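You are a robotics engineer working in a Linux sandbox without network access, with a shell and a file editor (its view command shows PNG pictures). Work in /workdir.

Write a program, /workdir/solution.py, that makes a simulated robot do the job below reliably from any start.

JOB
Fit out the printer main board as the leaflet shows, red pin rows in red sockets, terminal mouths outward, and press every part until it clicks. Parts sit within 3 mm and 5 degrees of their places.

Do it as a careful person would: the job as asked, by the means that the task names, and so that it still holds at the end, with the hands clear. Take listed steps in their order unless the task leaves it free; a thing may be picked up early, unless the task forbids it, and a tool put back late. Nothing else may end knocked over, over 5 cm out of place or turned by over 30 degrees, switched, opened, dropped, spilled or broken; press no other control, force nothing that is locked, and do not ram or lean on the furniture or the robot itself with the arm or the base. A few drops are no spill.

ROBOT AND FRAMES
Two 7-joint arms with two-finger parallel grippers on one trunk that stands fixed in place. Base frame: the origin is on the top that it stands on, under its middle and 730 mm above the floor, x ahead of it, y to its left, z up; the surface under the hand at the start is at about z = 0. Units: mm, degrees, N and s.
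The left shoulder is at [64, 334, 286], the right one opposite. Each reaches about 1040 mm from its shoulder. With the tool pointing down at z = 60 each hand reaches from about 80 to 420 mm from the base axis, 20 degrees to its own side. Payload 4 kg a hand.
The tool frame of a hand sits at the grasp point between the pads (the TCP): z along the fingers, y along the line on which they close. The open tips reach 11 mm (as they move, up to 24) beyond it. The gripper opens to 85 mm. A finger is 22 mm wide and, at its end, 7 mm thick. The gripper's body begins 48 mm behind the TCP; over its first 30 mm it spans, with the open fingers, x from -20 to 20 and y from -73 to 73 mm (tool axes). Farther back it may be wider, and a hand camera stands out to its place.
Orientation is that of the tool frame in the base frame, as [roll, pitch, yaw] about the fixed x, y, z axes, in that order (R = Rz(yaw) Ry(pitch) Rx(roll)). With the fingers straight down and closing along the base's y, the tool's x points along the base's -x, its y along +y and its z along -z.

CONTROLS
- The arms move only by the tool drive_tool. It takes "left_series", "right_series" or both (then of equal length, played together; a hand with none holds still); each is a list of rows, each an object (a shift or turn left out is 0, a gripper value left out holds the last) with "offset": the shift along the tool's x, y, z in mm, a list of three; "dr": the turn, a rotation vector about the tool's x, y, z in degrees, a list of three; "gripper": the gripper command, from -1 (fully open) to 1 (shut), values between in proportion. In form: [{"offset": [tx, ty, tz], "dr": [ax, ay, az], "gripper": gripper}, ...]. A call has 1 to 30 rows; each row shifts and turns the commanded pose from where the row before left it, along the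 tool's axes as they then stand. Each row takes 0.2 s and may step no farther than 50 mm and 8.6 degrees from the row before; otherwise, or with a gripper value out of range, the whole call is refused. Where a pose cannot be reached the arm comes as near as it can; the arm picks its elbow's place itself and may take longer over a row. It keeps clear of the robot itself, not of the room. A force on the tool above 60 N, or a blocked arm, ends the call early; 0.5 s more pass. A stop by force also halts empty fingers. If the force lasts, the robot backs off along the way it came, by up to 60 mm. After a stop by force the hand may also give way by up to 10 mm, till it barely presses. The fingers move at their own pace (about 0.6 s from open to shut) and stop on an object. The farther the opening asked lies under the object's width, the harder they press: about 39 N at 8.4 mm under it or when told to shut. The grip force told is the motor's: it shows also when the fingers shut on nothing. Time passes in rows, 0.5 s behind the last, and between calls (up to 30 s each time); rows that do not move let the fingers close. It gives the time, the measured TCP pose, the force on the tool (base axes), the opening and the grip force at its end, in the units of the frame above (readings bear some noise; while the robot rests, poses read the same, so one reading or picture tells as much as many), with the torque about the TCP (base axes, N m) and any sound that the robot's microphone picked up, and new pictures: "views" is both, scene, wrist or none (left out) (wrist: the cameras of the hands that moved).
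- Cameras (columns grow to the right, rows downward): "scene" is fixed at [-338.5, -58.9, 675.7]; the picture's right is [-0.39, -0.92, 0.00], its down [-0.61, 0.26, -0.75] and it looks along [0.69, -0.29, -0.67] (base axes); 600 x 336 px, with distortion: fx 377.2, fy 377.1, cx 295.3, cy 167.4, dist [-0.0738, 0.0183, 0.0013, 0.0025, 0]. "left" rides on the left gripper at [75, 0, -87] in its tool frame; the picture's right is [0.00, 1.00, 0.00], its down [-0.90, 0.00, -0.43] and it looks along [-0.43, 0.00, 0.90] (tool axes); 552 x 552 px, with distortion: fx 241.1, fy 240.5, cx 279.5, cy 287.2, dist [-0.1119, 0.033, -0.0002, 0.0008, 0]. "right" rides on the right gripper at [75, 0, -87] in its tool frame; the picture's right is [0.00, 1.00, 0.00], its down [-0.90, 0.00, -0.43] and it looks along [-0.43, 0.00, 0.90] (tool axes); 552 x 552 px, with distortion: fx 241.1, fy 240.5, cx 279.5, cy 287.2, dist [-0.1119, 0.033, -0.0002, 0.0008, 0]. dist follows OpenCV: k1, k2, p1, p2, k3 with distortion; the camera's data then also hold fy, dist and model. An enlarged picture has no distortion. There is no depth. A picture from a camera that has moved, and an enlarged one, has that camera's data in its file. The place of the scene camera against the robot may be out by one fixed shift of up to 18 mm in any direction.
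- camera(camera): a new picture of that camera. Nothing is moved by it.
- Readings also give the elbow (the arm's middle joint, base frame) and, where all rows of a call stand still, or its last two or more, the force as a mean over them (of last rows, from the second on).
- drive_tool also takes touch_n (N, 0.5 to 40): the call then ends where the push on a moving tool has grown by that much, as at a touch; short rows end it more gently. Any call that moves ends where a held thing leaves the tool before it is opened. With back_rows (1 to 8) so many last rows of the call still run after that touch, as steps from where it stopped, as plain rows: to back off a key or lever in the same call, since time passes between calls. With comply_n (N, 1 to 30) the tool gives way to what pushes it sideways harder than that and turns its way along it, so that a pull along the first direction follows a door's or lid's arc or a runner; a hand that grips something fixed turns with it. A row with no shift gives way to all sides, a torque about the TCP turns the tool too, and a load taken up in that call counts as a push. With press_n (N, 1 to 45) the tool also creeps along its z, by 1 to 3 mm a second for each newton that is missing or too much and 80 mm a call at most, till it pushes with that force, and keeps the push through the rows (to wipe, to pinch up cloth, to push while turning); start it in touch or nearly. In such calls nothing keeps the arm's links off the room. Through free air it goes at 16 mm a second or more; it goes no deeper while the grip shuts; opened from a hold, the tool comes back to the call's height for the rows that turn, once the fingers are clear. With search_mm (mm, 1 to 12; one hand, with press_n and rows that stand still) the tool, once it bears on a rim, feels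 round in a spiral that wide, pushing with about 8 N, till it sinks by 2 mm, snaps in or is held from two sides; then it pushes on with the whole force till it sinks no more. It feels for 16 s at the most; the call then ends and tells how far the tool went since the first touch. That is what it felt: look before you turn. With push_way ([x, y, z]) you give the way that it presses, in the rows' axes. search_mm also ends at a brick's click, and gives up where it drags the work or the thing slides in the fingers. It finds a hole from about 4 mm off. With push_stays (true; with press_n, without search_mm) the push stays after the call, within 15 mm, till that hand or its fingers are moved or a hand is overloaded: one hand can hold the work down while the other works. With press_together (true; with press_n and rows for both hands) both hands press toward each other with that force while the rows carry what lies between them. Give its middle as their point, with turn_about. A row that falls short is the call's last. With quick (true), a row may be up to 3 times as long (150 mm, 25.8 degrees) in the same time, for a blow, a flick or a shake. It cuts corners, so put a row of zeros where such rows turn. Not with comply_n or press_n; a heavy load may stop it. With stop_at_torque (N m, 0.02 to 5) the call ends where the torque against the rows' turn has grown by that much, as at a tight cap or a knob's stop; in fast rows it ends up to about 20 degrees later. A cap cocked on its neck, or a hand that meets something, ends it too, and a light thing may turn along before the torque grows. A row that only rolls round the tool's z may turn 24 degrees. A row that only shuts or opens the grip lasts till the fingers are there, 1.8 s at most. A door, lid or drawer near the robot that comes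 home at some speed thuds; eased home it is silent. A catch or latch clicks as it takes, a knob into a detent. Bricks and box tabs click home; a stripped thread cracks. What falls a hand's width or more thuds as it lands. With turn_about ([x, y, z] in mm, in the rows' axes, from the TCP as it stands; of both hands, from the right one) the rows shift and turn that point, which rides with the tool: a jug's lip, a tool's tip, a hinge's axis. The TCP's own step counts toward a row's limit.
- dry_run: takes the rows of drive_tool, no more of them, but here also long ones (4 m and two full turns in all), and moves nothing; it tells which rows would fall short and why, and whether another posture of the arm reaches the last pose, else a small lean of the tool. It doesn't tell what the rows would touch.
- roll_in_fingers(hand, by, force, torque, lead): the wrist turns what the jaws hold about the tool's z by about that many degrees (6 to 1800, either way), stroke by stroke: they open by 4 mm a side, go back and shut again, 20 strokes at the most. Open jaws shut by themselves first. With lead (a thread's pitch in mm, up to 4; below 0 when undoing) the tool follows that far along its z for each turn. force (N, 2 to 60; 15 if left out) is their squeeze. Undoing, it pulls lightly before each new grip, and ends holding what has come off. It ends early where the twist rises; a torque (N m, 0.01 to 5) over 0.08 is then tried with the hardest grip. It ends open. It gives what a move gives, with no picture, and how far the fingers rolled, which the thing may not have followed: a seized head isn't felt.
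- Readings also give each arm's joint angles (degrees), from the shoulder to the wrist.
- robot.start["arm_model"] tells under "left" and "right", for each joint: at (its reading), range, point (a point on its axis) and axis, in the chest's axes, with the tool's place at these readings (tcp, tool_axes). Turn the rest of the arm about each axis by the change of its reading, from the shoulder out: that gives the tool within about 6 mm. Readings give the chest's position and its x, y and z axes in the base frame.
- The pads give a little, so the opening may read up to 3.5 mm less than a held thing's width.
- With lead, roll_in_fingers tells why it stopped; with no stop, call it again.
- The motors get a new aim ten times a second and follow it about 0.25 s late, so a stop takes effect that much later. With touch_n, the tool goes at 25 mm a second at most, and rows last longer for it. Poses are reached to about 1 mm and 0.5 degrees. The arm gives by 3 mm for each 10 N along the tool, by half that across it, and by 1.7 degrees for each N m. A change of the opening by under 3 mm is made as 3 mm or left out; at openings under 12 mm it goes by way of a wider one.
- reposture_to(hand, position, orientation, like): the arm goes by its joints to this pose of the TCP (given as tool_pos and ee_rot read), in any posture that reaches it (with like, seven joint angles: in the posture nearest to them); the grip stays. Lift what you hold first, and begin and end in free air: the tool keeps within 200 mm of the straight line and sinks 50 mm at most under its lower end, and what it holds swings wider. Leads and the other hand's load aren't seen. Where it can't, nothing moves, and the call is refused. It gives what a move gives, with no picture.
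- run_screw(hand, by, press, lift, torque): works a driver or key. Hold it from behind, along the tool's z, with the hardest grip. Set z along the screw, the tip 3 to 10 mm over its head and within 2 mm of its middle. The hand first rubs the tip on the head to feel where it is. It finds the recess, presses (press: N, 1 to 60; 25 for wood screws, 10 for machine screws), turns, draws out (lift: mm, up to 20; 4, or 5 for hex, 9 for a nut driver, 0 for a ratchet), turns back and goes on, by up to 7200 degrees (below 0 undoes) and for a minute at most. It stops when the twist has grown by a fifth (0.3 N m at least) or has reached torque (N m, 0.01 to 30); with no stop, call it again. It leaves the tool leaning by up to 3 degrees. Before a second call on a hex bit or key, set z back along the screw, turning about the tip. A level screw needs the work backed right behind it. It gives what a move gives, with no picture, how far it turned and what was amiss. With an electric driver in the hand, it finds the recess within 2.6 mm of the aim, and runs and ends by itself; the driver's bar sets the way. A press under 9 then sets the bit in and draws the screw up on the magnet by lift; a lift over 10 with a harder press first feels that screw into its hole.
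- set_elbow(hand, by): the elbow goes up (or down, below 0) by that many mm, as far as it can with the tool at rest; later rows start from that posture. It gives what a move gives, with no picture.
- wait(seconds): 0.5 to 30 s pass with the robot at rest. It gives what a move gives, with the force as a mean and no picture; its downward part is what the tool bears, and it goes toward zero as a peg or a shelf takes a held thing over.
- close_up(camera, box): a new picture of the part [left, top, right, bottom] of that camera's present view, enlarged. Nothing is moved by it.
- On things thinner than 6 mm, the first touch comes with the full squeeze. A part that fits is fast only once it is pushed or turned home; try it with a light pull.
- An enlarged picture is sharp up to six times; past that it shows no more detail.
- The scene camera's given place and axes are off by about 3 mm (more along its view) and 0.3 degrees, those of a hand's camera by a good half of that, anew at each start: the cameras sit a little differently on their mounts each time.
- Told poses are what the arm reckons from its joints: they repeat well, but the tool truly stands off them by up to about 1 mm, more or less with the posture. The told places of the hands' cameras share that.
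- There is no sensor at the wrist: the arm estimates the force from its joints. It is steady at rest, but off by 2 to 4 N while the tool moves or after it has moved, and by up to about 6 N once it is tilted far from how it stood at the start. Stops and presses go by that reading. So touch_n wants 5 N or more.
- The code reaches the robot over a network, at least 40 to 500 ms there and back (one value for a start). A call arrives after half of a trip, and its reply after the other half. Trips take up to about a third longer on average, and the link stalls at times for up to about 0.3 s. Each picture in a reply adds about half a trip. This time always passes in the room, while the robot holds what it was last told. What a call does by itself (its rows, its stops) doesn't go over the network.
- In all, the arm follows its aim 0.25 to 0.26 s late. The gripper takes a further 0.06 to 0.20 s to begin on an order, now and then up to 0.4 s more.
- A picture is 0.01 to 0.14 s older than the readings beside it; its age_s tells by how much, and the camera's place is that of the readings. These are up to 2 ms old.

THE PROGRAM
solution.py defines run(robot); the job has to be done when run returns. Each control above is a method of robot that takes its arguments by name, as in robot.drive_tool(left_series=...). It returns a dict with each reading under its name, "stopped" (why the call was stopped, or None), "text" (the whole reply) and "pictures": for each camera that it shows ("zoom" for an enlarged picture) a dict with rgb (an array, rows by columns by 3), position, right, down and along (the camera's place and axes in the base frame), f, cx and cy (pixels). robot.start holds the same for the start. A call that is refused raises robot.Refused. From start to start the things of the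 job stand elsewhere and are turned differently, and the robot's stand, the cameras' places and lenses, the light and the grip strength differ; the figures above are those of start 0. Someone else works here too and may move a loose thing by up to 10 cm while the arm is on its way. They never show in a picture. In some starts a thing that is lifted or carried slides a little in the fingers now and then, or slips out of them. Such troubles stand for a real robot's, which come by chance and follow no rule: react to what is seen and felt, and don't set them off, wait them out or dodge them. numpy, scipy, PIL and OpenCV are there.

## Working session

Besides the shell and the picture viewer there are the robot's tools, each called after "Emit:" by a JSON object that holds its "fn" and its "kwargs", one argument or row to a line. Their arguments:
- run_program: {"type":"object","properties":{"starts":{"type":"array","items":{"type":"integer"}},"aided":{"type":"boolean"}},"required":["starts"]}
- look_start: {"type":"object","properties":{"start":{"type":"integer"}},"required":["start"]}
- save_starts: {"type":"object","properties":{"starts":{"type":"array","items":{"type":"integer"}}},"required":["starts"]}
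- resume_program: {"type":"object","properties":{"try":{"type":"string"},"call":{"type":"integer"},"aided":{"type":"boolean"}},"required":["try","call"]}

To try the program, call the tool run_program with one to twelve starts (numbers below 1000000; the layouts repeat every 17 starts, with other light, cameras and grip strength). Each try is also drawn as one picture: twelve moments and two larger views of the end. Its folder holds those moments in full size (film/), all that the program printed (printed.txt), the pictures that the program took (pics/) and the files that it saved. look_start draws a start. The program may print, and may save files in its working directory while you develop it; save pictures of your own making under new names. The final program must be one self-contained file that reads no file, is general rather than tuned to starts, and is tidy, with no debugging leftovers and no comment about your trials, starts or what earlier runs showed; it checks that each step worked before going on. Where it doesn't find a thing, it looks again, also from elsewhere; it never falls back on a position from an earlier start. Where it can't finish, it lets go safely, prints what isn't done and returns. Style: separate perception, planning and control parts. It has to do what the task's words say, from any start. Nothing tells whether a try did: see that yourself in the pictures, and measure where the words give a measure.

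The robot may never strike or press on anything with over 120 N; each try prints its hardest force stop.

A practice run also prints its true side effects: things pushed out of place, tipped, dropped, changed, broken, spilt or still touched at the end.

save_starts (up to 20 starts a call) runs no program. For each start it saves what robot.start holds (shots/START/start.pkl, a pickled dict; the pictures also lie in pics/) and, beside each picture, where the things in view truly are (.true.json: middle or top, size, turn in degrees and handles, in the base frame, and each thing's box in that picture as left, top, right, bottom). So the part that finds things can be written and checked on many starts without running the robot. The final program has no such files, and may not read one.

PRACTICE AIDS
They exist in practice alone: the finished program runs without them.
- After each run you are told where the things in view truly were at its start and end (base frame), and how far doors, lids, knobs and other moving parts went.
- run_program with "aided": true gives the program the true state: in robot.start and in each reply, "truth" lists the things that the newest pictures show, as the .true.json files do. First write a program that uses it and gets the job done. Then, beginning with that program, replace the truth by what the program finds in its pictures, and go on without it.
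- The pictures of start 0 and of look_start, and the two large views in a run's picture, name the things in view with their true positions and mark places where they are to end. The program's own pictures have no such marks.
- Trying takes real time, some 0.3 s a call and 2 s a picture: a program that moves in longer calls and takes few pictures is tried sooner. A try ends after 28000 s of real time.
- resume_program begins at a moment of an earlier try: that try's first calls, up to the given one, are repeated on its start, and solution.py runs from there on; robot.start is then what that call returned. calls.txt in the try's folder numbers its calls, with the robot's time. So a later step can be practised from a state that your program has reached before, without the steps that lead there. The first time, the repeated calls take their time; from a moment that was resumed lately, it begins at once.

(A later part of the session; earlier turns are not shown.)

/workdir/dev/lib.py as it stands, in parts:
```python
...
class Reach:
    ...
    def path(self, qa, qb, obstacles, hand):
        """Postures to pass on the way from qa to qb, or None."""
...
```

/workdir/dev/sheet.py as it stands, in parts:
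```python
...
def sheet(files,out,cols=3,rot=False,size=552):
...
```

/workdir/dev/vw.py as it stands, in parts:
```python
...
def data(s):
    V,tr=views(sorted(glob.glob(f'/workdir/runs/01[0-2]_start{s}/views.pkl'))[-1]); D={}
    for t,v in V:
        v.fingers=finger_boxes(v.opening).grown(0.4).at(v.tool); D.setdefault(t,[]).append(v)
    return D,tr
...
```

```bash
cd /workdir && cat src/40_kin.py src/45_motion.py src/47_sight.py src/60_arm.py src/65_crew.py
```

```text
# ======================================================================
# Planning: kinematics
# ======================================================================

class Kinematics:
    """Closed-form kinematics of one arm, built from the robot's own description of it."""

    def __init__(self, model, chest):
        points = np.array(model["point"] + [model["tcp"]], float)
        axes = unit(model["axis"])
        tool = np.array(model["tool_axes"], float).T
        for i, reading in enumerate(model["at"]):
            R = turn(axes[i], -reading)
            points[i + 1:] = (points[i + 1:] - points[i]) @ R.T + points[i]
            axes[i + 1:] = axes[i + 1:] @ R.T
            tool = R @ tool
        self.sign = np.round(axes.sum(axis=1))
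        self.limits = np.radians(model["range"])
        self.shoulder = np.array([points[0, 0], points[0, 1], points[1, 2]]) + chest
        self.upper = points[3, 2] - points[1, 2]
        self.fore = points[5, 2] - points[3, 2]
        self.hand = points[7, 2] - points[5, 2]
        self.side_upper = points[2, 1] - points[0, 1]
        self.side_fore = points[6, 1] - points[2, 1]
        self.mount = np.round(tool)

    def forward(self, q):
        """Elbow, wrist and tool pose for a stack of postures (radians)."""
        a = np.atleast_2d(q) * self.sign
        R = turns(2, a[:, 0]) @ turns(1, a[:, 1])
        elbow = self.shoulder + R @ np.array([0, self.side_upper, self.upper])
        R = R @ turns(2, a[:, 2]) @ turns(1, a[:, 3])
        wrist = elbow + R @ np.array([0, self.side_fore, self.fore])
        R = R @ turns(2, a[:, 4]) @ turns(1, a[:, 5]) @ turns(2, a[:, 6]) @ self.mount
        T = np.tile(np.eye(4), (len(a), 1, 1))
        T[:, :3, :3], T[:, :3, 3] = R, wrist + R[:, :, 2] * self.hand
        return elbow, wrist, T

    def backward(self, T, twists):
        """All postures that reach T with the upper arm's twist among those given."""
        W = T[:3, 3] - T[:3, 2] * self.hand - self.shoulder
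        a3 = np.repeat(np.asarray(twists, float) * self.sign[2], 4)
        back = np.tile([1, 1, -1, -1], len(twists))
        flip = np.tile([1, -1, 1, -1], len(twists))
        c3, s3 = np.cos(a3), np.sin(a3)
        d1, d2, L1, L2 = self.side_upper, self.side_fore, self.upper, self.fore
        A, B = 2 * L1 * L2, 2 * d1 * L2 * s3
        C = W @ W - L1 ** 2 - L2 ** 2 - d1 ** 2 - d2 ** 2 - 2 * d1 * d2 * c3
        with np.errstate(invalid="ignore"):
            a4 = np.arctan2(B, A) + np.arccos(C / np.hypot(A, B))
            wx = L2 * np.sin(a4) * c3 - d2 * s3
            wy = L2 * np.sin(a4) * s3 + d2 * c3 + d1
            wz = L1 + L2 * np.cos(a4)
            out = back * np.sqrt(W[0] ** 2 + W[1] ** 2 - wy ** 2)
        a2 = np.arctan2(out, W[2]) - np.arctan2(wx, wz)
        a1 = np.arctan2(W[1], W[0]) - np.arctan2(wy, out)
        R = turns(2, a1) @ turns(1, a2) @ turns(2, a3) @ turns(1, a4)
        M = R.transpose(0, 2, 1) @ (T[:3, :3] @ self.mount.T)
        a6 = flip * np.arccos(np.clip(M[:, 2, 2], -1, 1))
        a5 = np.arctan2(flip * M[:, 1, 2], flip * M[:, 0, 2])
        a7 = np.arctan2(flip * M[:, 2, 1], -flip * M[:, 2, 0])
        q = np.stack([a1, a2, a3, a4, a5, a6, a7], axis=1) * self.sign
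        q = (q + np.pi) % (2 * np.pi) - np.pi
        return q[self.margin(q) > 0]

    def margin(self, q):
        """Least room to a joint's stop, in degrees."""
        room = np.minimum(q - self.limits[:, 0], self.limits[:, 1] - q)
        return np.degrees(np.nan_to_num(room, nan=-1.0).min(axis=-1))


# ======================================================================
# Planning: collision-free postures and paths
# ======================================================================

TWISTS = np.radians(np.arange(-160, 161, 10.0))
TRAVEL_MARGIN = 8.0


class Reach:
    """Which postures of one arm are free, and paths between them."""

    def __init__(self, kinematics):
        self.kin = kinematics
        x, y, z = kinematics.shoulder
        self.base = Boxes.column(x, y, 53, 0, z - 110) + Boxes.column(x, y, 66, z - 110, z + 55)
        self.random = np.random.default_rng(0)

    def links(self, q):
        """Balls along the upper arm and the forearm, their radii, and the tool poses."""
        elbow, wrist, T = self.kin.forward(q)
        up, fore = np.array([0.2, 0.4, 0.6, 0.8, 1.0]), np.array([0.25, 0.5, 0.75, 1.0])
        shoulder = self.kin.shoulder
        balls = np.concatenate([shoulder + up[:, None] * (elbow - shoulder)[:, None],
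                                elbow[:, None] + fore[:, None] * (wrist - elbow)[:, None]], axis=1)
        return balls, np.array([62, 58, 58, 62, 72, 60, 52, 50, 60.0]), T

    def body(self, q, opening):
        """The whole arm at one posture, as an obstacle for the other one."""
        elbow, wrist, T = self.kin.forward(q)
        boxes = self.base + hand_boxes(opening).at(T).grown(20)
        for a, b in ((self.kin.shoulder, elbow[0]), (elbow[0], wrist[0])):
            boxes += Boxes((a + b) / 2, aligning(Z, b - a), (75, 75, np.linalg.norm(b - a) / 2 + 70))
        return boxes

    def links_clear(self, q, obstacles):
        """Whether the links keep off the obstacles and the hand keeps off its own arm."""
        balls, radii, T = self.links(q)
        room = obstacles.distances(balls).min(axis=1).reshape(len(q), -1) - radii
        own = self.base.distances(balls[:, 6:]).min(axis=1).reshape(len(q), -1) - radii[6:]
        hand = HAND_BALLS[:, :3] @ T[:, :3, :3].transpose(0, 2, 1) + T[:, None, :3, 3]
        fold = (np.linalg.norm(hand[:, :, None] - balls[:, None, :4], axis=3)
                - HAND_BALLS[:, 3, None] - radii[:4]).min(axis=(1, 2))
        return (room.min(axis=1) > 8) & (own.min(axis=1) > 8) & (fold > 5)

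    def strain(self, q):
        """How awkward postures are: near a stop or a stretched wrist, or with the elbow swung out."""
        elbow, wrist, _ = self.kin.forward(q)
        line = unit(wrist - self.kin.shoulder)
        out = elbow - self.kin.shoulder
        out = unit(out - line * np.sum(out * line, axis=1, keepdims=True))
        up = unit(Z - line * line[:, 2:])
        swing = np.degrees(np.arccos(np.clip(np.sum(out * up, axis=1), -1, 1)))
        d = np.degrees(np.abs(q))
        return ((swing / 35) ** 2 + (np.maximum(25 - self.kin.margin(q), 0) / 14) ** 2
                + (np.maximum(25 - d[:, 5], 0) / 9) ** 2 + (np.maximum(30 - d[:, 3], 0) / 10) ** 2
                + (np.maximum(d[:, 2] - 90, 0) / 70) ** 2)

    def postures(self, T, obstacles, near=None):
        """Usable postures for a tool pose and their costs, the best first."""
        q = self.kin.backward(T, TWISTS)
        q = q[(self.kin.margin(q) > 4) & (np.abs(q[:, 5]) > np.radians(10)) & (q[:, 3] > np.radians(16))]
        cost = self.strain(q)
        q, cost = q[cost < 7], cost[cost < 7]
        if len(q):
            free = self.links_clear(q, obstacles)
            q, cost = q[free], cost[free]
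        if near is not None:
            cost = cost + np.abs(q - near).max(axis=1) / 2 + np.abs(q - near).sum(axis=1) / 8
        order = np.argsort(cost)
        return q[order], cost[order]

    def follow(self, q, T):
        """The posture that a short straight move from q to the pose T ends in, or None."""
        found = self.kin.backward(T, q[2] + np.radians([0, -4, 4, -8, 8]))
        found = found[(self.kin.margin(found) > 3) & (found[:, 3] > np.radians(10))]
        if not len(found):
            return None
        best = found[np.argmin(np.abs(found - q).sum(axis=1))]
        return best if np.abs(best - q).max() < np.radians(45) else None

    def swing_clear(self, qa, qb, obstacles, hand):
        """Whether the arm may go from one posture to another straight by its joints."""
        count = int(np.degrees(np.abs(qb - qa).max()) / 2) + 2
        q = qa + np.linspace(0, 1, count)[1:, None] * (qb - qa)
        T = self.kin.forward(np.vstack([qa, q]))[2]
        p = T[:, :3, 3]
        chord = unit(p[-1] - p[0])
        along = np.clip((p - p[0]) @ chord, 0, np.linalg.norm(p[-1] - p[0]))
        if (np.linalg.norm(p - p[0] - along[:, None] * chord, axis=1).max() > 120
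                or p[:, 2].min() < min(p[0, 2], p[-1, 2]) - 25 or T[:, 2, 2].max() > 0.1):
            return False
        solid = obstacles + self.base
        first = hand.at(T[0]).clearances(solid, TRAVEL_MARGIN + 1).min()
        needed = np.minimum(TRAVEL_MARGIN, first - 0.5 + np.linalg.norm(p[1:] - p[0], axis=1) * 0.1)
        for some in (slice(None, None, 4), slice(None)):
            room = hand.at(T[1:][some]).clearances(solid, TRAVEL_MARGIN + 1).reshape(-1, len(hand)).min(axis=1)
            if (room < needed[some]).any() or not self.links_clear(q[some], obstacles).all():
                return False
        return True

    def raised(self, q, by):
        """The posture with the tool higher up, or q itself where there is none."""
        for _ in range(int(by / 30)):
            higher = self.follow(q, moved(self.kin.forward(q)[2][0], 30 * Z))
            if higher is None:
                break
            q = higher
        return q

    def path(self, qa, qb, obstacles, hand):
        """Postures to pass on the way from qa to qb, or None."""
        def clear(a, b):
            return self.swing_clear(a, b, obstacles, hand)

        def shortened(way):
            kept, i = [], 0
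            while i < len(way) - 1:
                i = next((j for j in range(len(way) - 1, i + 1, -1) if clear(way[i], way[j])), i + 1)
                kept.append(way[i])
            return kept

        if clear(qa, qb):
            return [qb]
        for height in (30, 90, 180):
            a, b = self.raised(qa, height), self.raised(qb, height)
            for pieces in (1, 2, 4):
                way = [qa] + [a + (b - a) * i / pieces for i in range(pieces + 1)] + [qb]
                if all(clear(m, n) for m, n in zip(way, way[1:])):
                    return shortened(way)
        trees = [[(qa, None)], [(qb, None)]]
        for tree in trees:
            for height in (60, 150):
                high = self.raised(tree[0][0], height)
                if clear(tree[0][0], high) and clear(high, tree[0][0]):
                    tree.append((high, 0))
        for attempt in range(400):
            share = self.random.uniform()
            goal = qa + (qb - qa) * share + self.random.normal(0, 0.25 + attempt / 500, 7)
            goal[1] *= self.random.uniform(0.3, 1)
            goal[3] -= self.random.uniform(0, 0.6)
            goal = np.clip(goal, self.kin.limits[:, 0] + 0.1, self.kin.limits[:, 1] - 0.1)
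            met = []
            for tree in trees:
                last = int(np.argmin([np.linalg.norm(q - goal) for q, _ in tree]))
                while np.abs(tree[last][0] - goal).max() > 1e-6:
                    q = tree[last][0]
                    step = q + (goal - q) * min(1, 0.7 / np.abs(goal - q).max())
                    if not (clear(q, step) if tree is trees[0] else clear(step, q)):
                        break
                    tree.append((step, last))
                    last = len(tree) - 1
                else:
                    met.append(last)
            if len(met) == 2:
                halves = []
                for tree, node in zip(trees, met):
                    halves.append([])
                    while node is not None:
                        halves[-1].append(tree[node][0])
                        node = tree[node][1]
                return shortened(halves[0][::-1] + halves[1][1:])
        return None


# ======================================================================
# Planning: where to look from
# ======================================================================

# the tool's lean, and the angle from the tool's axis at which the place is seen
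STANCES = ((0, 0), (0, 15), (0, 30), (0, -14), (-15, 30), (20, -12), (-25, 20), (25, 25), (-35, 5), (40, 25))


def camera_toward(place, yaw, lean, angle, distance):
    """The tool pose whose camera sees a place from a distance."""
    R = pointing_down(yaw, lean)
    return frame(R, place - R @ (CAMERA_MOUNT[:3, 3] + distance * turn(Y, -angle) @ Z))


def in_sight(eye, place, spread, obstacles):
    """The share of a patch around a place that the obstacles leave visible."""
    across = aligning(Z, eye - place)[:, :2].T * spread
    targets = place + np.vstack([np.zeros(3), across, -across])
    sight = targets - eye
    return np.mean(obstacles.entries(eye, unit(sight)).min(axis=1) > np.linalg.norm(sight, axis=1) - spread - 4)


def viewpoints(reach, now, place, spread, distance, obstacles, hand, earlier=(), slant=25):
    """Postures that look at a place with their costs, the best first; earlier views are to be complemented."""
    solid, found = obstacles + reach.base, []
    for (lean, angle), yaw in itertools.product(STANCES, range(15, 360, 30)):
        for farther in (0, 50, 120):
            T = camera_toward(place, yaw, lean, angle, distance + farther)
            if hand.at(T).clearances(solid, 15).min() > 12:
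                break
        else:
            continue
        eye = apply(T, CAMERA_MOUNT[:3, 3])
        way = unit(eye - place)
        cost = farther / 40 + ((np.degrees(np.arccos(way[2])) - slant) / 20) ** 2
        cost += 12 * (1 - in_sight(eye, place, spread, solid))
        for view in earlier:
            parallax = np.degrees(np.arccos(np.clip(way @ unit(view.eye - place), -1, 1)))
            cost += (max(50 - parallax, 0) / 12) ** 2
        found.append((cost, T))
    options = []
    for cost, T in sorted(found, key=lambda option: option[0]):
        if options and cost > min(option[0] for option in options) + 1:
            break
        postures, costs = reach.postures(T, obstacles, now)
        if len(postures):
            options.append((cost + costs[0], postures[0]))
    return sorted(options, key=lambda option: option[0])


# ======================================================================
# Control: one arm
# ======================================================================

class Setback(Exception):
    """A step did not go as planned."""


class Arm:
    """Moves one hand and keeps track of what it was told."""

    def __init__(self, link, name):
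        self.link, self.name = link, name
        start = link.robot.start
        self.reach = Reach(Kinematics(start["arm_model"][name], np.array(start["chest position"])))
        self.lens = start["pictures"][name]
        self.mount_error = np.eye(4)
        self.aim = self.pose
        self.asked_opening = FULL_OPENING
        self.held, self.hold = None, None       # the thing in the fingers, and its pose in the tool frame

    def body(self):
        """The hand with what it holds, in the tool frame."""
        boxes = hand_boxes(self.opening)
        return boxes + self.held.kind.solid.at(self.hold) if self.held else boxes

    def read(self, key):
        return self.link.readings[f"{self.name}_{key}"]

    @property
    def pose(self):
        return frame(Rotation.from_euler("xyz", self.read("ee_rot"), degrees=True).as_matrix(), self.read("tool_pos"))

    @property
    def posture(self):
        return np.radians(self.read("joint angles"))

    @property
    def opening(self):
        return float(self.read("finger_gap"))

    @property
    def force(self):
        return np.array(self.read("contact_force"), float)

    def drive(self, rows, **options):
        reply = self.link.call("drive_tool", **{f"{self.name}_series": rows}, **options)
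        if reply["stopped"]:
            self.aim = self.pose
        return reply

    def slide(self, T, step=20.0, settle=0, **options):
        """Take the tool straight to a pose; gives the reason if it was stopped on the way."""
        count = int(np.ceil(max(distance_between(self.aim, T) / step, angle_between(self.aim, T) / 6, 1)))
        poses = [blend(self.aim, T, i / count) for i in range(count + 1)]
        rows = []
        for a, b in zip(poses, poses[1:]):
            D = inverse(a) @ b
            rows.append({"offset": D[:3, 3].tolist(),
                         "dr": Rotation.from_matrix(D[:3, :3]).as_rotvec(degrees=True).tolist()})
        rows += [{}] * settle
        for first in range(0, len(rows), 30):
            stopped = self.drive(rows[first:first + 30], **options)["stopped"]
            if stopped:
                return stopped
        self.aim = T
        return None

    def swing(self, q):
        """Go to a posture by the joints."""
        T = self.reach.kin.forward(q)[2][0]
        orientation = Rotation.from_matrix(T[:3, :3]).as_euler("xyz", degrees=True)
        try:
            reply = self.link.call("reposture_to", hand=self.name, position=T[:3, 3].tolist(),
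                                   orientation=orientation.tolist(), like=np.degrees(q).tolist())
        except self.link.robot.Refused as refusal:
            raise Setback(f"the {self.name} arm refused a move: {refusal}")
        self.aim = T
        if reply["stopped"] or distance_between(self.pose, T) > 5:
            self.aim = self.pose
            raise Setback(f"the {self.name} arm stopped on its way: {reply['stopped']}")

    def set_opening(self, opening):
        self.asked_opening = float(np.clip(opening, 0, FULL_OPENING))
        self.drive([{"gripper": 1 - 2 * self.asked_opening / FULL_OPENING}])

    def look(self, point, radius):
        """An enlarged picture of what lies within a radius of a point."""
        lens = self.lens
        p = apply(inverse(self.pose @ CAMERA_MOUNT @ self.mount_error), point)
        if p[2] < 20:
            raise Setback("the place is behind the camera")
        span = p[:2] / p[2] + np.array([[-1, -1], [1, 1], [-1, 1], [1, -1]]) * radius / p[2]
        r2 = np.minimum(np.sum(span ** 2, axis=1, keepdims=True), 2.5)
        pixels = span * (1 + lens["dist"][0] * r2 + lens["dist"][1] * r2 ** 2) * lens["f"] + (lens["cx"], lens["cy"])
        size = lens["rgb"].shape[0]
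        half = np.clip(np.ptp(pixels, axis=0).max() / 2, size / 12, size / 2)
        middle = np.clip((pixels.min(axis=0) + pixels.max(axis=0)) / 2, half, size - half)
        box = np.round(np.concatenate([middle - half, middle + half])).astype(int).tolist()
        picture = self.link.call("close_up", camera=self.name, box=box)["pictures"]["zoom"]
        view = View(picture["rgb"], picture["f"], picture["cx"], picture["cy"],
                    camera_pose(picture), self.mount_error, self.opening)
        view.hand = self.name
        return view


class Link:
    """The connection to the robot, with its newest readings and the sounds it heard."""

    def __init__(self, robot):
        self.robot = robot
        self.readings = dict(robot.start)
        self.heard = []

    def call(self, control, **arguments):
        reply = getattr(self.robot, control)(**arguments)
        self.readings.update(reply)
        self.heard += [line for line in reply["text"].splitlines() if "sound" in line or "heard" in line]
        return reply


# ======================================================================
# Control: the two arms together
# ======================================================================

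class Crew:
    """One arm works at a time, while the other one waits out of the way."""

    def __init__(self, robot, world):
        self.link, self.world = Link(robot), world
        self.arms = {name: Arm(self.link, name) for name in HANDS}
        self.parked = {name: arm.reach.postures(PARKED[name], world.room)[0][0] for name, arm in self.arms.items()}

    def other(self, arm):
        return self.arms[HANDS[1 - HANDS.index(arm.name)]]

    def obstacles(self, arm, *without):
        """What an arm has to keep clear of once the other one is parked."""
        other = self.other(arm)
        return self.world.obstacles(*without) + other.reach.body(self.parked[other.name], FULL_OPENING)

    def is_parked(self, arm):
        return np.abs(arm.posture - self.parked[arm.name]).max() < np.radians(8)

    def park(self, arm):
        if not self.is_parked(arm):
            self.move(arm, self.parked[arm.name])

    def rise(self, arm):
        """From its start, take a hand away from the wall and up above the things on the bench."""
        place = arm.aim[:3, 3]
        inward = 1 - 190 / max(BENCH[:3, 1] @ place, 190)
        for step in (-inward * place * (1, 1, 0), Z * max(SURVEY_HEIGHT - place[2], 0)):
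            if step.any():
                arm.slide(moved(arm.aim, step), 30)

    def move(self, arm, posture):
        other = self.other(arm)
        obstacles = self.world.obstacles(arm.held) + other.reach.body(other.posture, other.opening)
        way = arm.reach.path(arm.posture, posture, obstacles, arm.body())
        if way is None:
            raise Setback(f"no free way for the {arm.name} arm")
        for q in way:
            arm.swing(q)

    def travel(self, arm, posture):
        self.park(self.other(arm))
        self.move(arm, posture)

    def look(self, place, radius, distance, earlier=(), arms=None, slant=25):
        """A picture of a place from a viewpoint that adds to the earlier ones."""
        options = []
        for arm in arms or self.arms.values():
            found = viewpoints(arm.reach, arm.posture, place, min(radius / 3, 12), distance, self.obstacles(arm),
                               arm.body(), earlier, slant)
            options += [(cost + 2 * (not self.is_parked(self.other(arm))), arm, q) for cost, q in found[:3]]
        for _, arm, posture in sorted(options, key=lambda option: option[0]):
            try:
                self.travel(arm, posture)
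            except Setback:
                continue
            return arm.look(place, radius)
        raise Setback("no viewpoint on the place")
```

```bash
cd /workdir && rm -f dev/res.pkl && cat dev/vw.py dev/dims.py dev/m_board.py dev/m_parts.py dev/m_parts2.py dev/collect.py dev/fake.py
```

```text
import sys; sys.path.insert(0,'/workdir/dev')
import lib; from lib import *
import pickle
from sheet import sheet
def views(path): return pickle.load(open(path,'rb'))
np.set_printoptions(precision=2,suppress=True,linewidth=170)
def vrect(v,T,z,ar,br,res,grid=10,axes=(0,1,2)):
    a=np.arange(ar[0],ar[1],res);b=np.arange(br[1],br[0],-res)
    aa,bb=np.meshgrid(a,b); P=np.zeros(aa.shape+(3,)); P[...,axes[0]]=aa;P[...,axes[1]]=bb;P[...,axes[2]]=z
    uv=v.project(apply(T,P)).astype(np.float32)
    im=cv2.remap(v.rgb[:,:,::-1].copy(),uv[...,0],uv[...,1],cv2.INTER_CUBIC)
    im=(255*(im/255.)**0.75).astype(np.uint8)
    if grid:
        o=im.copy()
        for x in np.arange(np.ceil(ar[0]/grid)*grid,ar[1],grid):
            c=int(round((x-ar[0])/res)); cv2.line(o,(c,0),(c,im.shape[0]),(255,0,255),1)
        for y in np.arange(np.ceil(br[0]/grid)*grid,br[1],grid):
            c=int(round((br[1]-y)/res)); cv2.line(o,(0,c),(im.shape[1],c),(255,0,255),1)
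        im=cv2.addWeighted(im,0.65,o,0.35,0)
        for x in np.arange(np.ceil(ar[0]/grid)*grid,ar[1],grid):
            cv2.putText(im,'%g'%x,(int((x-ar[0])/res)-8,10),0,0.35,(0,0,255),1)
        for y in np.arange(np.ceil(br[0]/grid)*grid,br[1],grid):
            cv2.putText(im,'%g'%y,(0,int((br[1]-y)/res)+4),0,0.35,(0,0,255),1)
    return im
def tri(obs):
    A=np.zeros((3,3));b=np.zeros(3)
    for v,px in obs:
        d=v.rays(np.array(px,float)); M=np.eye(3)-np.outer(d,d); A+=M;b+=M@v.eye
    P=np.linalg.solve(A,b)
    return P,[np.round(v.project(P)-px,1).tolist() for v,px in obs]
import glob
def data(s):
    V,tr=views(sorted(glob.glob(f'/workdir/runs/01[0-2]_start{s}/views.pkl'))[-1]); D={}
    for t,v in V:
        v.fingers=finger_boxes(v.opening).grown(0.4).at(v.tool); D.setdefault(t,[]).append(v)
    return D,tr
STARTS=[s for s in range(17) if s!=9]
import sys; sys.path.insert(0,'/workdir/dev')
from vw import *
from scipy.optimize import least_squares
OPEN=-1
def twist(x,c=np.zeros(3)):
    R=Rotation.from_rotvec(np.radians(x[3:6])).as_matrix(); return frame(R,x[:3]+c-R@c)
def visible(S,T,v,block=True):
    Ti=inverse(T); eye=apply(Ti,v.eye)
    P=apply(T,S.edge_points); uv=v.project(P); tg=v.project(P+0.1*S.edge_ways@T[:3,:3].T)-uv
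    L=np.linalg.norm(tg,axis=1)/(0.1*v.scale(P)); n=unit(tg)[:,::-1]*[1,-1]
    d=S.edge_probes-eye; dist=np.linalg.norm(d,axis=1)
    ok=v.inside(uv,8)&(L>0.25)&(S.first_hits(eye,d/dist[:,None])[0]>dist)
    if block: ok&=v.fingers.entries(v.eye,unit(P-v.eye)).min(axis=1)>dist
    i=np.nonzero(ok)[0]
    a=S.first_hits(eye,v.rays(uv[i]-n[i])@T[:3,:3])[1]; b=S.first_hits(eye,v.rays(uv[i]+n[i])@T[:3,:3])[1]
    return i,uv[i],n[i],a,b
def search(v,uv,n,reach):
    if not hasattr(v,'sm'): v.sm=cv2.GaussianBlur(v.rgb.astype(np.float32),(0,0),0.7)
    s=np.arange(-np.ceil(reach)-1.5,np.ceil(reach)+1.6,0.5); t=n[:,::-1]*[1,-1]; pr=0
    for k in(-1.5,0,1.5):
        q=(uv[:,None]+k*t[:,None]+s[:,None]*n[:,None]).astype(np.float32)
        pr=pr+cv2.remap(v.sm,q[...,0],q[...,1],cv2.INTER_CUBIC,borderMode=cv2.BORDER_REPLICATE)/3
    g=np.linalg.norm(pr[:,4:]-pr[:,:-4],axis=2); s=s[2:-2]
    pk=(g[:,1:-1]>=g[:,2:])&(g[:,1:-1]>g[:,:-2])&(g[:,1:-1]>9)
    sc=pk*np.sqrt(g[:,1:-1])*np.exp(-(s[1:-1]/reach)**2)
    j=sc.argmax(1)+1; r=np.arange(len(j)); a,b,c=g[r,j-1],g[r,j],g[r,j+1]
    return s[j]+0.25*(a-c)/np.minimum(a-2*b+c,-1e-6),sc.max(1)>0
def draw(S,T,v,zoom=1,block=True):
    i,uv,n,a,b=visible(S,T,v,block)
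    im=cv2.resize((255*(v.rgb[:,:,::-1]/255.)**0.75).astype(np.uint8),None,fx=zoom,fy=zoom,interpolation=cv2.INTER_CUBIC)
    for p in (uv+0.5)*zoom-0.5: cv2.circle(im,tuple(np.round(p*16).astype(int)),12,(255,0,255),-1,cv2.LINE_AA,4)
    return im
def solve(fn,par,free,groups,reaches,spacing=1.0,mount=False,sig=0.3,block=True,verbose=True,fixpose=False):
    """groups: list of [pose, views]; pictures get their own small pose error"""
    par=dict(par); allv=[(g,v) for g,(T,vs) in enumerate(groups) for v in vs]
    E=np.zeros(6); N=np.zeros((len(allv),6)); poses=[g[0] for g in groups]
    def cam(k,E,N): return allv[k][1].base@twist(E)@twist(N[k],np.array([0,0,150.]))
    for g,v in allv:
        if not hasattr(v,'base'): v.base=v.pose.copy()
    for reach in reaches:
        sh,va=fn(**par); S=Shape(sh,va,spacing); obs=[]
        for k,(g,v) in enumerate(allv):
            v.pose=cam(k,E,N); v.eye=v.pose[:3,3]
            i,uv,n,a,b=visible(S,poses[g],v,block); sc=v.scale(apply(poses[g],S.middle))
            if not len(i): obs.append(None); continue
            d,ok=search(v,uv,n,max(reach*sc,1.5))
            obs.append((i[ok],(uv+d[:,None]*n)[ok],n[ok],np.where(a!=b,1,0.5)[ok],max(reach*sc/3,0.5)))
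        src=S.edge_source; box=src[:,0].astype(int); nf=len(free); ng=len(groups)
        def unpack(x): return {**par,**dict(zip(free,x[:nf]))},[poses[g]@twist(x[nf+6*g:nf+6*g+6]*(not fixpose),S.middle) for g in range(ng)],x[nf+6*ng:nf+6*ng+6]*mount,x[nf+6*ng+6:].reshape(-1,6)
        def res(x,raw=False):
            p,Ts,e,nn=unpack(x); B=Boxes.spanning([q[1:] for q in fn(**p)[0]]); pts=B.middle[box]+src[:,2:]*B.half[box]; out=[]
            for k,(g,v) in enumerate(allv):
                if obs[k] is None: continue
                i,q,n,w,c=obs[k]; L=apply(inverse(cam(k,e,nn))@Ts[g],pts[i]); r=((v.centre+v.f*L[:,:2]/L[:,2:]-q)*n).sum(1)
                out.append(r if raw else np.sign(r)*c*np.sqrt(np.log1p((r/c)**2))*w/0.5*np.sqrt(40/max(len(r),40)))
            if raw: return out
            return np.concatenate(out+[(nn/[sig,sig,sig,sig/3,sig/3,sig/3]).ravel(),e/[2,2,2,.3,.3,.3],(x[:nf]-x0[:nf])/1.0,x[nf:nf+6*ng]/20])
        x0=np.concatenate([[par[k] for k in free],np.zeros(6*ng),E,N.ravel()])
        r=least_squares(res,x0,max_nfev=8)
        med=[float(np.median(np.abs(o)).round(2)) for o in res(r.x,True)]
        par,poses,E,N=unpack(r.x)
    for k,(g,v) in enumerate(allv): v.pose=cam(k,E,N); v.eye=v.pose[:3,3]
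    sd=np.sqrt(np.diag(np.linalg.pinv(r.jac.T@r.jac)))
    if verbose:
        print(' '.join('%s=%.2f(%.2f)'%(k,par[k],s) for k,s in zip(free,sd))); print('med px',med)
        if mount: print('mount',E,'sd',sd[nf+6*ng:nf+6*ng+6])
        for T in poses: print('pose',T[:3,3],Rotation.from_matrix(T[:3,:3]).as_euler('xyz',degrees=True))
    return par,poses,E,N,Shape(*fn(**par),spacing)
from dims import *
def rim(c,x,y,a,b,z0,z1): return [(c,x-a/2,x+a/2,y-b/2,y+b/2,z0,z1)]
def board(L=140,W=100,zp=8,tp=1.6,dy=25,pitch=24,row=12.7,sw=4,sl=21.3,zs=16.5,rx=-48,ry=-25,rrow=22.86,f1=-5,f2=22,fy=-18,fl=20.5,fw=7,zf=16.5,gx=8,gy=-39,gl=26,gw=13,ox=52,oy=-33,ol=17,ow=13,zt=17,zb=4,BL=164,BW=108,dx=0,ys=-23.5,lst=20,wst=3):
    p=[(GREEN,-L/2,L/2,-W/2,W/2,zp-tp,zp)]
    for i in range(5): p+=rim(RED,dx+(i-2)*pitch-row/2,dy,sw,sl,zp,zs)+rim(BLACK,dx+(i-2)*pitch+row/2,dy,sw,sl,zp,zs)
    p+=rim(RED,rx-rrow/2,ry,sw,sl,zp,zs)+rim(BLACK,rx+rrow/2,ry,sw,sl,zp,zs)
    p+=rim(BLACK,f1,fy,fl,fw,zp,zf)+rim(BLACK,f2,fy,fl,fw,zp,zf)+rim(LIME,gx,gy,gl,gw,zp,zt)+rim(ORANGE,ox,oy,ol,ow,zp,zt)
    p+=rim(RED,f1,ys,lst,wst,zp,zp+0.1)+rim(YELLOW,f2,ys,lst,wst,zp,zp+0.1)
    p+=[(GREY,-BL/2,BL/2,-BW/2,BW/2,0,zb)]
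    return p,[(GREY,s*76-5.5,s*76+5.5,19.5,30.5,zb,53) for s in(-1,1)]
import inspect
def defaults(fn): return {k:v.default for k,v in inspect.signature(fn).parameters.items()}
if __name__=='__main__':
    V=views('runs/009_start0/views.pkl'); B=[v for t,h,v in V if t.startswith('board')]
    T=frame(turn(Z,-45),(263,-249,12))@shift(-0.7,0,0); par=defaults(board)
    par,(T,),E,N,S=solve(board,par,[],[[T,B]],[2,1.5,1],2.0,True)
    par,(T,),E,N,S=solve(board,par,[k for k in par if k not in('BL','BW')],[[T,B]],[1.2,1,.7,.5,.4],2.0,True)
    print(N)
    pickle.dump((par,T,E),open('dev/board.pkl','wb'))
    sheet([draw(S,T,B[i],1.5) for i in(1,5,7,9)],'v/a.png',2,size=828)
from m_board import *
def rows(dx,zh=6,zp=8.5,zt=10.1,hw=2.54,hl=20.32,pw=0.64,stub=0.8,dy=0):
    p=[]
    for s,c in((-1,RED),(1,BLACK)):
        x=s*dx
        p+=[(c,x-hw/2,x+hw/2,dy-hl/2,dy+hl/2,zh,zp),(c,x-hw/2,x+hw/2,dy-hl/2,dy+hl/2,zt,zt+0.1)]
        p+=[(GOLD,x-pw/2,x+pw/2,dy+(i-3.5)*2.54-pw/2,dy+(i-3.5)*2.54+pw/2,0,zt+stub) for i in range(8)]
    return p
def driver(zh=6,zp=8.5,zt=10.1,W=15.24,L=20.32,hw=2.54,hl=20.32,pw=.64,stub=.8,sw=9,sl=13,H=22):
    return rows(6.35,zh,zp,zt,hw,hl,pw,stub)+[(WHITE,-W/2,W/2,-L/2,L/2,zp,zt),(BLUE,-sw/2,sw/2,-sl/2,sl/2,zt,H)],[]
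def radio(zh=6,zp=8.5,zt=10.1,W=25.6,L=34,cw=13,cl=17,H=13.1,cy=0,dy=0):
    return rows(11.43,zh,zp,zt,dy=dy)+[(NAVY,-W/2,W/2,-L/2,L/2,zp,zt),(NAVY,-cw/2,cw/2,cy-cl/2,cy+cl/2,zt,H-0.1),(GREY,-cw/2,cw/2,cy-cl/2,cy+cl/2,H-0.1,H)],[]
def terminal(c):
    def f(L=24 if c==LIME else 14,W=13,H=21,pl=22 if c==LIME else 12,pw=8.8,zp=7.5,py=0):
        return [(c,-L/2,L/2,-W/2,W/2,zp,H),(c,-pl/2,pl/2,py-pw/2,py+pw/2,0,zp)],[]
    return f
def fuse(c):
    def f(L=18.4,W=5,H=19,zb=6.5,zc=17,CL=19,CW=6,b0=2,b1=7.2,bt=0.8):
        return [(c,-L/2,L/2,-W/2,W/2,zb,zc),(c,-CL/2,CL/2,-CW/2,CW/2,zc,H),(WHITE,b0,b1,-bt/2,bt/2,0,zb),(WHITE,-b1,-b0,-bt/2,bt/2,0,zb)],[]
    return f
def fan(L=40,H=14,r=6): return [(BLACK,-L/2,L/2,-L/2,L/2,0,H)],[(WHITE,-r,r,-r,r,H-1,H+0.02)]
def bridge(L=164,W=48,zp=4,H=9,P=46,I=42.6):
    return [(ORANGE,-L/2,L/2,-W/2,W/2,0,zp)]+[(ORANGE,s*I/2,s*P/2,-P/2,P/2,zp,H) for s in(-1,1)]+[(ORANGE,-P/2,P/2,s*I/2,s*P/2,zp,H) for s in(-1,1)],[(GREY,-14,14,-14,14,-0.02,zp+0.02)]
import time
def find(S,vs,place,verbose=True):
    t=time.time(); ev=[Evidence(v,S,place) for v in vs]; out=[]
    R=rough_poses(S,ev,np.array(place,float),2.0); t1=time.time()
    for T0 in R:
        T,s=refine(S,T0,vs); vd=np.array([e.verdict(T) for e in ev]); out.append((vd[:,0].sum(),s,T))
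        if verbose: print('  score %.0f like %.2f support %.2f moved %.1f %.1f'%(vd[:,0].sum(),np.nanmean(vd[:,1]),s,distance_between(T,T0),angle_between(T,T0)),apply(T,S.middle),T[:3,2],T[:3,0])
    if verbose: print('time',round(t1-t,1),round(time.time()-t1,1))
    return max(out,key=lambda o:o[0])[2]
def old(n):
    import util; p=util.load('runs/006_start0/pics/%03d_zoom'%n)
    return View(p['rgb'],p['f'],p['cx'],p['cy'],camera_pose(p),np.eye(4),85)
def all_views():
    V=views('runs/009_start0/views.pkl'); E=pickle.load(open('dev/board2.pkl','rb'))[2]
    return lambda *a:[View(v.rgb,v.f,*v.centre,v.told,twist(E) if h=='left' else np.eye(4),v.opening) for t,h,v in V if t in a]
if __name__=='__main__':
    G=all_views(); ims=[]; poses={}
    for tag,fn,place in(('driver_up',driver,(169,15,11)),('driver_down',driver,(35,-202,11)),('radio',radio,(105,-28,19)),('green',terminal(LIME),(303,-386,19)),('fan',fan,(227,-397,15)),('bridge',bridge,(81,-180,26))):
        print(tag); S=Shape(*fn()); vs=G(tag); T=find(S,vs[:2],place); poses[tag]=T; ims+=[draw(S,T,vs[-1])]
    pickle.dump(poses,open('dev/poses.pkl','wb')); sheet(ims,'v/a.png',3)
from m_parts import *
G=all_views(); P=pickle.load(open('dev/poses.pkl','rb'))
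def blob(vs,c):
    obs=[]
    for v in vs:
        m=likeness(v.smooth(),c)>0.5; n,lab,st,ce=cv2.connectedComponentsWithStats(m.astype(np.uint8)); k=1+np.argmax(st[1:,4]); obs.append((v,ce[k]))
    return tri(obs)[0]
ims=[]; res={}
def job(name,fn,groups,free,init={},show=(),re=[1.5,1.2,1,.7,.5,.35]):
    print('==',name); par={**defaults(fn),**init}; S=Shape(*fn(**par)); gs=[]
    for vs,p in groups:
        T=p if np.shape(p)==(4,4) else find(S,vs,blob(vs,p) if isinstance(p,int) else p,False); gs.append([T,vs])
    par,Ts,E,N,S=solve(fn,par,free.split(),gs,re,1.0,False,0.7)
    for g,k in show: ims.append(draw(S,Ts[g],gs[g][1][k]))
    res[name]=(par,Ts,[g[1] for g in gs])
job('driver',driver,[(G('driver_up'),P['driver_up']),(G('driver_down'),P['driver_down']),([old(n) for n in(45,48,52)],BLUE),([old(n) for n in(55,57,62)],BLUE)],'zh zp zt W L hw hl stub sw sl H',dict(zt=10.0,H=21.6,sl=12.6),[(0,2),(3,0)])
job('radio',radio,[(G('radio'),P['radio'])],'zh zp zt W L cw cl H cy dy',dict(cw=12.4),[(0,1)])
job('green',terminal(LIME),[(G('green')+[old(n) for n in(3,6,10,13)],LIME)],'L W pl pw zp H py',{},[(0,4)])
job('orange',terminal(ORANGE),[([old(n) for n in(15,17,22,25)],ORANGE)],'L W pl pw zp H py',{},[(0,2)])
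job('fuse',fuse(YELLOW),[([old(n) for n in(37,39,42)],YELLOW)],'L W H zb zc CL CW b0 b1 bt',{},[(0,0),(0,1)])
job('fan',fan,[(G('fan'),(227,-395,15))],'L H',{},[(0,3)])
job('bridge',bridge,[(G('bridge'),frame(turn(Z,-45),(81.1,-179.6,22)))],'L W zp H P I',{},[(0,2)])
pickle.dump(res,open('dev/res.pkl','wb')); sheet(ims,'v/a.png',3)
import sys; sys.path.insert(0,'/workdir/dev')
from explore import *
def bench(u,v,z=0): return apply(BENCH,[u,v,z])
def run(robot):
    t0=time.time(); w=World(); c=Crew(robot,w); L,R=c.arms['left'],c.arms['right']; V=[]; truth={}
    def note(r):
        for t in r.get('truth') or []: truth[t['name'],tuple(t['centre'])]=t
    note(robot.start)
    call=c.link.call
    def call2(*a,**k):
        r=call(*a,**k); note(r); return r
    c.link.call=call2
    def keep(tag,v): 
        a=c.arms[v.hand]; v.reading=a.pose; v.aim=a.aim; V.append((tag,v)); return v
    c.rise(L); c.rise(R)
    def station(a,u,v,yaw,lean):
        T=frame(pointing_down(yaw,lean),bench(u,v,SURVEY_HEIGHT+10)); q,_=a.reach.postures(T,c.obstacles(a),a.posture); c.travel(a,q[0])
    c.park(L)
    station(R,540,-10,225,0)
    keep('survey',R.look(bench(540,-40,10),220)); keep('survey',R.look(bench(330,-40,10),220))
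    station(L,360,100,225,0); keep('leaf',L.look(bench(380,220,100),290))
    station(L,250,70,225,0); keep('leaf',L.look(bench(380,220,100),290))
    station(L,190,-10,225,0); keep('survey',L.look(bench(150,-40,10),220)); keep('survey',L.look(bench(380,-40,10),220))
    w.unexplored=Boxes(); w.leaflet=truth_world({'truth':list(truth.values())})
    b=[np.array(t['centre'],float) for t in truth.values() if t['name']=='printer main board'][0]-10*Z
    def parts(side):
        return sorted([t for t in truth.values() if t['name'] not in('printer main board','small work board','main board leaflet') and (apply(inverse(BENCH),t['centre'])[0]>400)==side],key=lambda t:apply(inverse(BENCH),t['centre'])[0])
    for a,side in((L,False),(R,True)):
        a.set_opening(25); keep('fingers',a.look(apply(a.pose,[0,0,5]),32)); a.set_opening(85)
        vs=[]
        for d,s in((220,25),(260,35),(190,40),(220,10)):
            try: vs.append(keep('board',c.look(b,90,d,vs,[a],s)))
            except Setback as e: print(e)
        for t in parts(side):
            vs=[]; big=t['name']=='fan bridge'
            for k in range(2):
                try: vs.append(keep((t['name'],tuple(t['centre'])),c.look(np.array(t['centre'],float),100 if big else 36,220 if big else 165,vs)))
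                except Setback as e: print(t['name'],e)
    pickle.dump((V,list(truth.values())),open('views.pkl','wb'))
    print('done',len(V),round(time.time()-t0),c.link.readings['t'],round(time.process_time()))
import sys; sys.path.insert(0,'/workdir/dev')
from lib import *
import pickle,json,glob
class Fake:
    """kinematic stand-in for dry checks"""
    class Refused(Exception): pass
    def __init__(s,n):
        s.start=pickle.load(open(f'/workdir/shots/{n}/start.pkl','rb')); th={}
        for f in glob.glob(f'/workdir/shots/{n}/pics/*.true.json'):
            for t in json.load(open(f))['things']: th[t['name'],tuple(t['centre'])]=t
        s.start['truth']=list(th.values()); s.r={k:v for k,v in s.start.items() if k not in('pictures',)}; s.r.update(stopped=None,text='')
        s.reach={h:Reach(Kinematics(s.start['arm_model'][h],np.array(s.start['chest position']))) for h in HANDS}; s.n=0
    def set(s,h,q):
        T=s.reach[h].kin.forward(q)[2][0]; s.r[h+'_joint angles']=np.degrees(q); s.r[h+'_tool_pos']=T[:3,3]; s.r[h+'_ee_rot']=Rotation.from_matrix(T[:3,:3]).as_euler('xyz',degrees=True)
    def T(s,h): return frame(Rotation.from_euler('xyz',s.r[h+'_ee_rot'],degrees=True).as_matrix(),s.r[h+'_tool_pos'])
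    def reposture_to(s,hand,position,orientation,like): s.n+=1; s.set(hand,np.radians(like)); return dict(s.r)
    def drive_tool(s,**k):
        for h in HANDS:
            for row in k.get(h+'_series',[]):
                if 'gripper' in row: s.r[h+'_finger_gap']=42.5*(1-row['gripper'])
                if 'offset' in row:
                    T=s.T(h)@frame(Rotation.from_rotvec(row['dr'],degrees=True).as_matrix(),row['offset']); s.set(h,s.reach[h].follow(np.radians(s.r[h+'_joint angles']),T))
        return dict(s.r)
    def close_up(s,camera,box):
        C=s.T(camera)@CAMERA_MOUNT
        return {'text':'','pictures':{'zoom':dict(rgb=np.zeros((8,8,3),np.uint8),f=500,cx=4,cy=4,position=C[:3,3],right=C[:3,0],down=C[:3,1],along=C[:3,2])}}
```

View /workdir/start0/pics/000_scene.png

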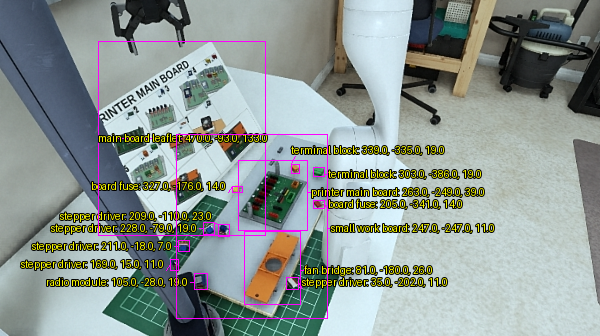

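```bash
cd /workdir && export OMP_NUM_THREADS=1 && cat dev/sheet.py && python3 -c "
import sys; sys.path.insert(0,'dev')
from vw import *
D,tr=data(3)
for t in tr: print(t)
print([(k,len(v)) for k,v in D.items()])
sheet([v.rgb[:,:,::-1] for v in D['survey']+D['leaf']],'v/a.png',3,size=552)
print(D['survey'][0].rgb.shape, D['survey'][0].f)
"
```

```text
import sys,cv2,numpy as np,os
def sheet(files,out,cols=3,rot=False,size=552):
    ims=[]
    for f in files:
        im=cv2.imread(f) if isinstance(f,str) else f
        if rot: im=im[::-1,::-1].copy()
        s=size/max(im.shape[:2]); im=cv2.resize(im,None,fx=s,fy=s,interpolation=cv2.INTER_AREA if s<1 else cv2.INTER_CUBIC)
        c=np.zeros((size,size,3),np.uint8); c[:im.shape[0],:im.shape[1]]=im[:size,:size]
        if isinstance(f,str): cv2.putText(c,os.path.basename(f)[:-4],(3,14),0,0.5,(255,0,255),1)
        ims.append(c)
    while len(ims)%cols: ims.append(np.zeros_like(ims[0]))
    cv2.imwrite(out,np.vstack([np.hstack(ims[i:i+cols]) for i in range(0,len(ims),cols)]))
if __name__=='__main__':
    a=sys.argv[1:]; rot='-r' in a; a=[x for x in a if x!='-r']
    cols=3;size=552
    for x in list(a):
        if x.startswith('-c'): cols=int(x[2:]); a.remove(x)
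        if x.startswith('-s'): size=int(x[2:]); a.remove(x)
    sheet(a[1:],a[0],cols,rot,size)
{'name': 'printer main board', 'centre': [263.0, -249.0, 39.0], 'size': [164.0, 108.0, 53.0], 'yaw': -45.0, 'tilt': 0, 'foot_top_z': [12.0, 65.0]}
{'name': 'stepper driver', 'centre': [105.0, -8.0, 11.0], 'size': [15.0, 20.0, 22.0], 'yaw': -99.0, 'tilt': 180, 'foot_top_z': [0.0, 22.0]}
{'name': 'stepper driver', 'centre': [226.0, -107.0, 19.0], 'size': [15.0, 20.0, 22.0], 'yaw': 160.0, 'tilt': 104, 'foot_top_z': [9.0, 29.0]}
{'name': 'stepper driver', 'centre': [201.0, -36.0, 12.0], 'size': [15.0, 20.0, 22.0], 'yaw': 55.0, 'tilt': 46, 'foot_top_z': [-1.0, 25.0]}
{'name': 'stepper driver', 'centre': [127.0, -89.0, 19.0], 'size': [15.0, 20.0, 22.0], 'yaw': 147.0, 'tilt': 104, 'foot_top_z': [9.0, 29.0]}
{'name': 'stepper driver', 'centre': [173.0, 8.0, 9.0], 'size': [15.0, 20.0, 22.0], 'yaw': 20.0, 'tilt': 107, 'foot_top_z': [-3.0, 22.0]}
{'name': 'radio module', 'centre': [162.0, -148.0, 19.0], 'size': [26.0, 34.0, 13.0], 'yaw': -83.0, 'tilt': 0, 'foot_top_z': [12.0, 25.0]}
{'name': 'board fuse', 'centre': [320.0, -186.0, 14.0], 'size': [19.0, 6.0, 19.0], 'yaw': -50.0, 'tilt': 87, 'foot_top_z': [11.0, 18.0]}
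{'name': 'board fuse', 'centre': [232.0, -326.0, 14.0], 'size': [19.0, 6.0, 19.0], 'yaw': -131.0, 'tilt': 87, 'foot_top_z': [11.0, 18.0]}
{'name': 'terminal block', 'centre': [326.0, -411.0, 19.0], 'size': [24.0, 13.0, 21.0], 'yaw': 127.0, 'tilt': 90, 'foot_top_z': [12.0, 25.0]}
{'name': 'terminal block', 'centre': [157.0, -374.0, 7.0], 'size': [14.0, 13.0, 21.0], 'yaw': 90.0, 'tilt': 90, 'foot_top_z': [0.0, 13.0]}
{'name': 'fan bridge', 'centre': [81.0, -180.0, 26.0], 'size': [164.0, 48.0, 9.0], 'yaw': -45.0, 'tilt': 0, 'foot_top_z': [21.0, 30.0]}
{'name': 'driver fan', 'centre': [232.0, -447.0, 7.0], 'size': [40.0, 40.0, 14.0], 'yaw': -70.0, 'tilt': 0, 'foot_top_z': [0.0, 14.0]}
{'name': 'main board leaflet', 'centre': [467.0, -137.0, 133.0], 'size': [420.0, 193.0, 265.0], 'yaw': -42.0, 'tilt': 0, 'foot_top_z': [0.0, 265.0]}
{'name': 'small work board', 'centre': [247.0, -247.0, 11.0], 'size': [520.0, 220.0, 21.0], 'yaw': -45.0, 'tilt': 0, 'foot_top_z': [0.0, 21.0]}
{'name': 'stepper driver', 'centre': [105.0, -9.0, 11.0], 'size': [15.0, 20.0, 22.0], 'yaw': -99.0, 'tilt': 180, 'foot_top_z': [0.0, 22.0]}
{'name': 'board fuse', 'centre': [320.0, -187.0, 14.0], 'size': [19.0, 6.0, 19.0], 'yaw': -50.0, 'tilt': 87, 'foot_top_z': [11.0, 18.0]}
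{'name': 'fan bridge', 'centre': [81.0, -181.0, 26.0], 'size': [164.0, 48.0, 9.0], 'yaw': -45.0, 'tilt': 0, 'foot_top_z': [21.0, 30.0]}
{'name': 'main board leaflet', 'centre': [444.0, -143.0, 146.0], 'size': [420.0, 193.0, 265.0], 'yaw': -37.0, 'tilt': 10, 'foot_top_z': [0.0, 293.0]}
{'name': 'small work board', 'centre': [247.0, -248.0, 11.0], 'size': [520.0, 220.0, 21.0], 'yaw': -45.0, 'tilt': 0, 'foot_top_z': [0.0, 21.0]}
{'name': 'main board leaflet', 'centre': [460.0, -124.0, 133.0], 'size': [420.0, 193.0, 265.0], 'yaw': -37.0, 'tilt': 0, 'foot_top_z': [0.0, 265.0]}
{'name': 'orange cloth', 'centre': [-98.0, 137.0, 18.0], 'corners': [[-107.0, 16.0, 14.0], [2.0, 176.0, 27.0], [-39.0, 229.0, 1.0], [-193.0, 84.0, 22.0]], 'top_z': 53.0, 'own_corners': [[-39.0, 229.0, 1.0], [-119.0, 157.0, 1.0], [-95.0, 41.0, 14.0], [-107.0, 206.0, 2.0]], 'lies_open': 0.25}
[('survey', 4), ('leaf', 2), ('fingers', 2), ('board', 8), (('stepper driver', (105.0, -8.0, 11.0)), 2), (('stepper driver', (105.0, -9.0, 11.0)), 2), (('stepper driver', (173.0, 8.0, 9.0)), 2), (('stepper driver', (127.0, -89.0, 19.0)), 2), (('stepper driver', (201.0, -36.0, 12.0)), 2), (('fan bridge', (81.0, -180.0, 26.0)), 2), (('fan bridge', (81.0, -181.0, 26.0)), 2), (('radio module', (162.0, -148.0, 19.0)), 2), (('stepper driver', (226.0, -107.0, 19.0)), 2), (('board fuse', (320.0, -186.0, 14.0)), 2), (('board fuse', (320.0, -187.0, 14.0)), 2), (('terminal block', (157.0, -374.0, 7.0)), 2), (('board fuse', (232.0, -326.0, 14.0)), 2), (('driver fan', (232.0, -447.0, 7.0)), 2), (('terminal block', (326.0, -411.0, 19.0)), 2)]
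(552, 552, 3) 474.7
```

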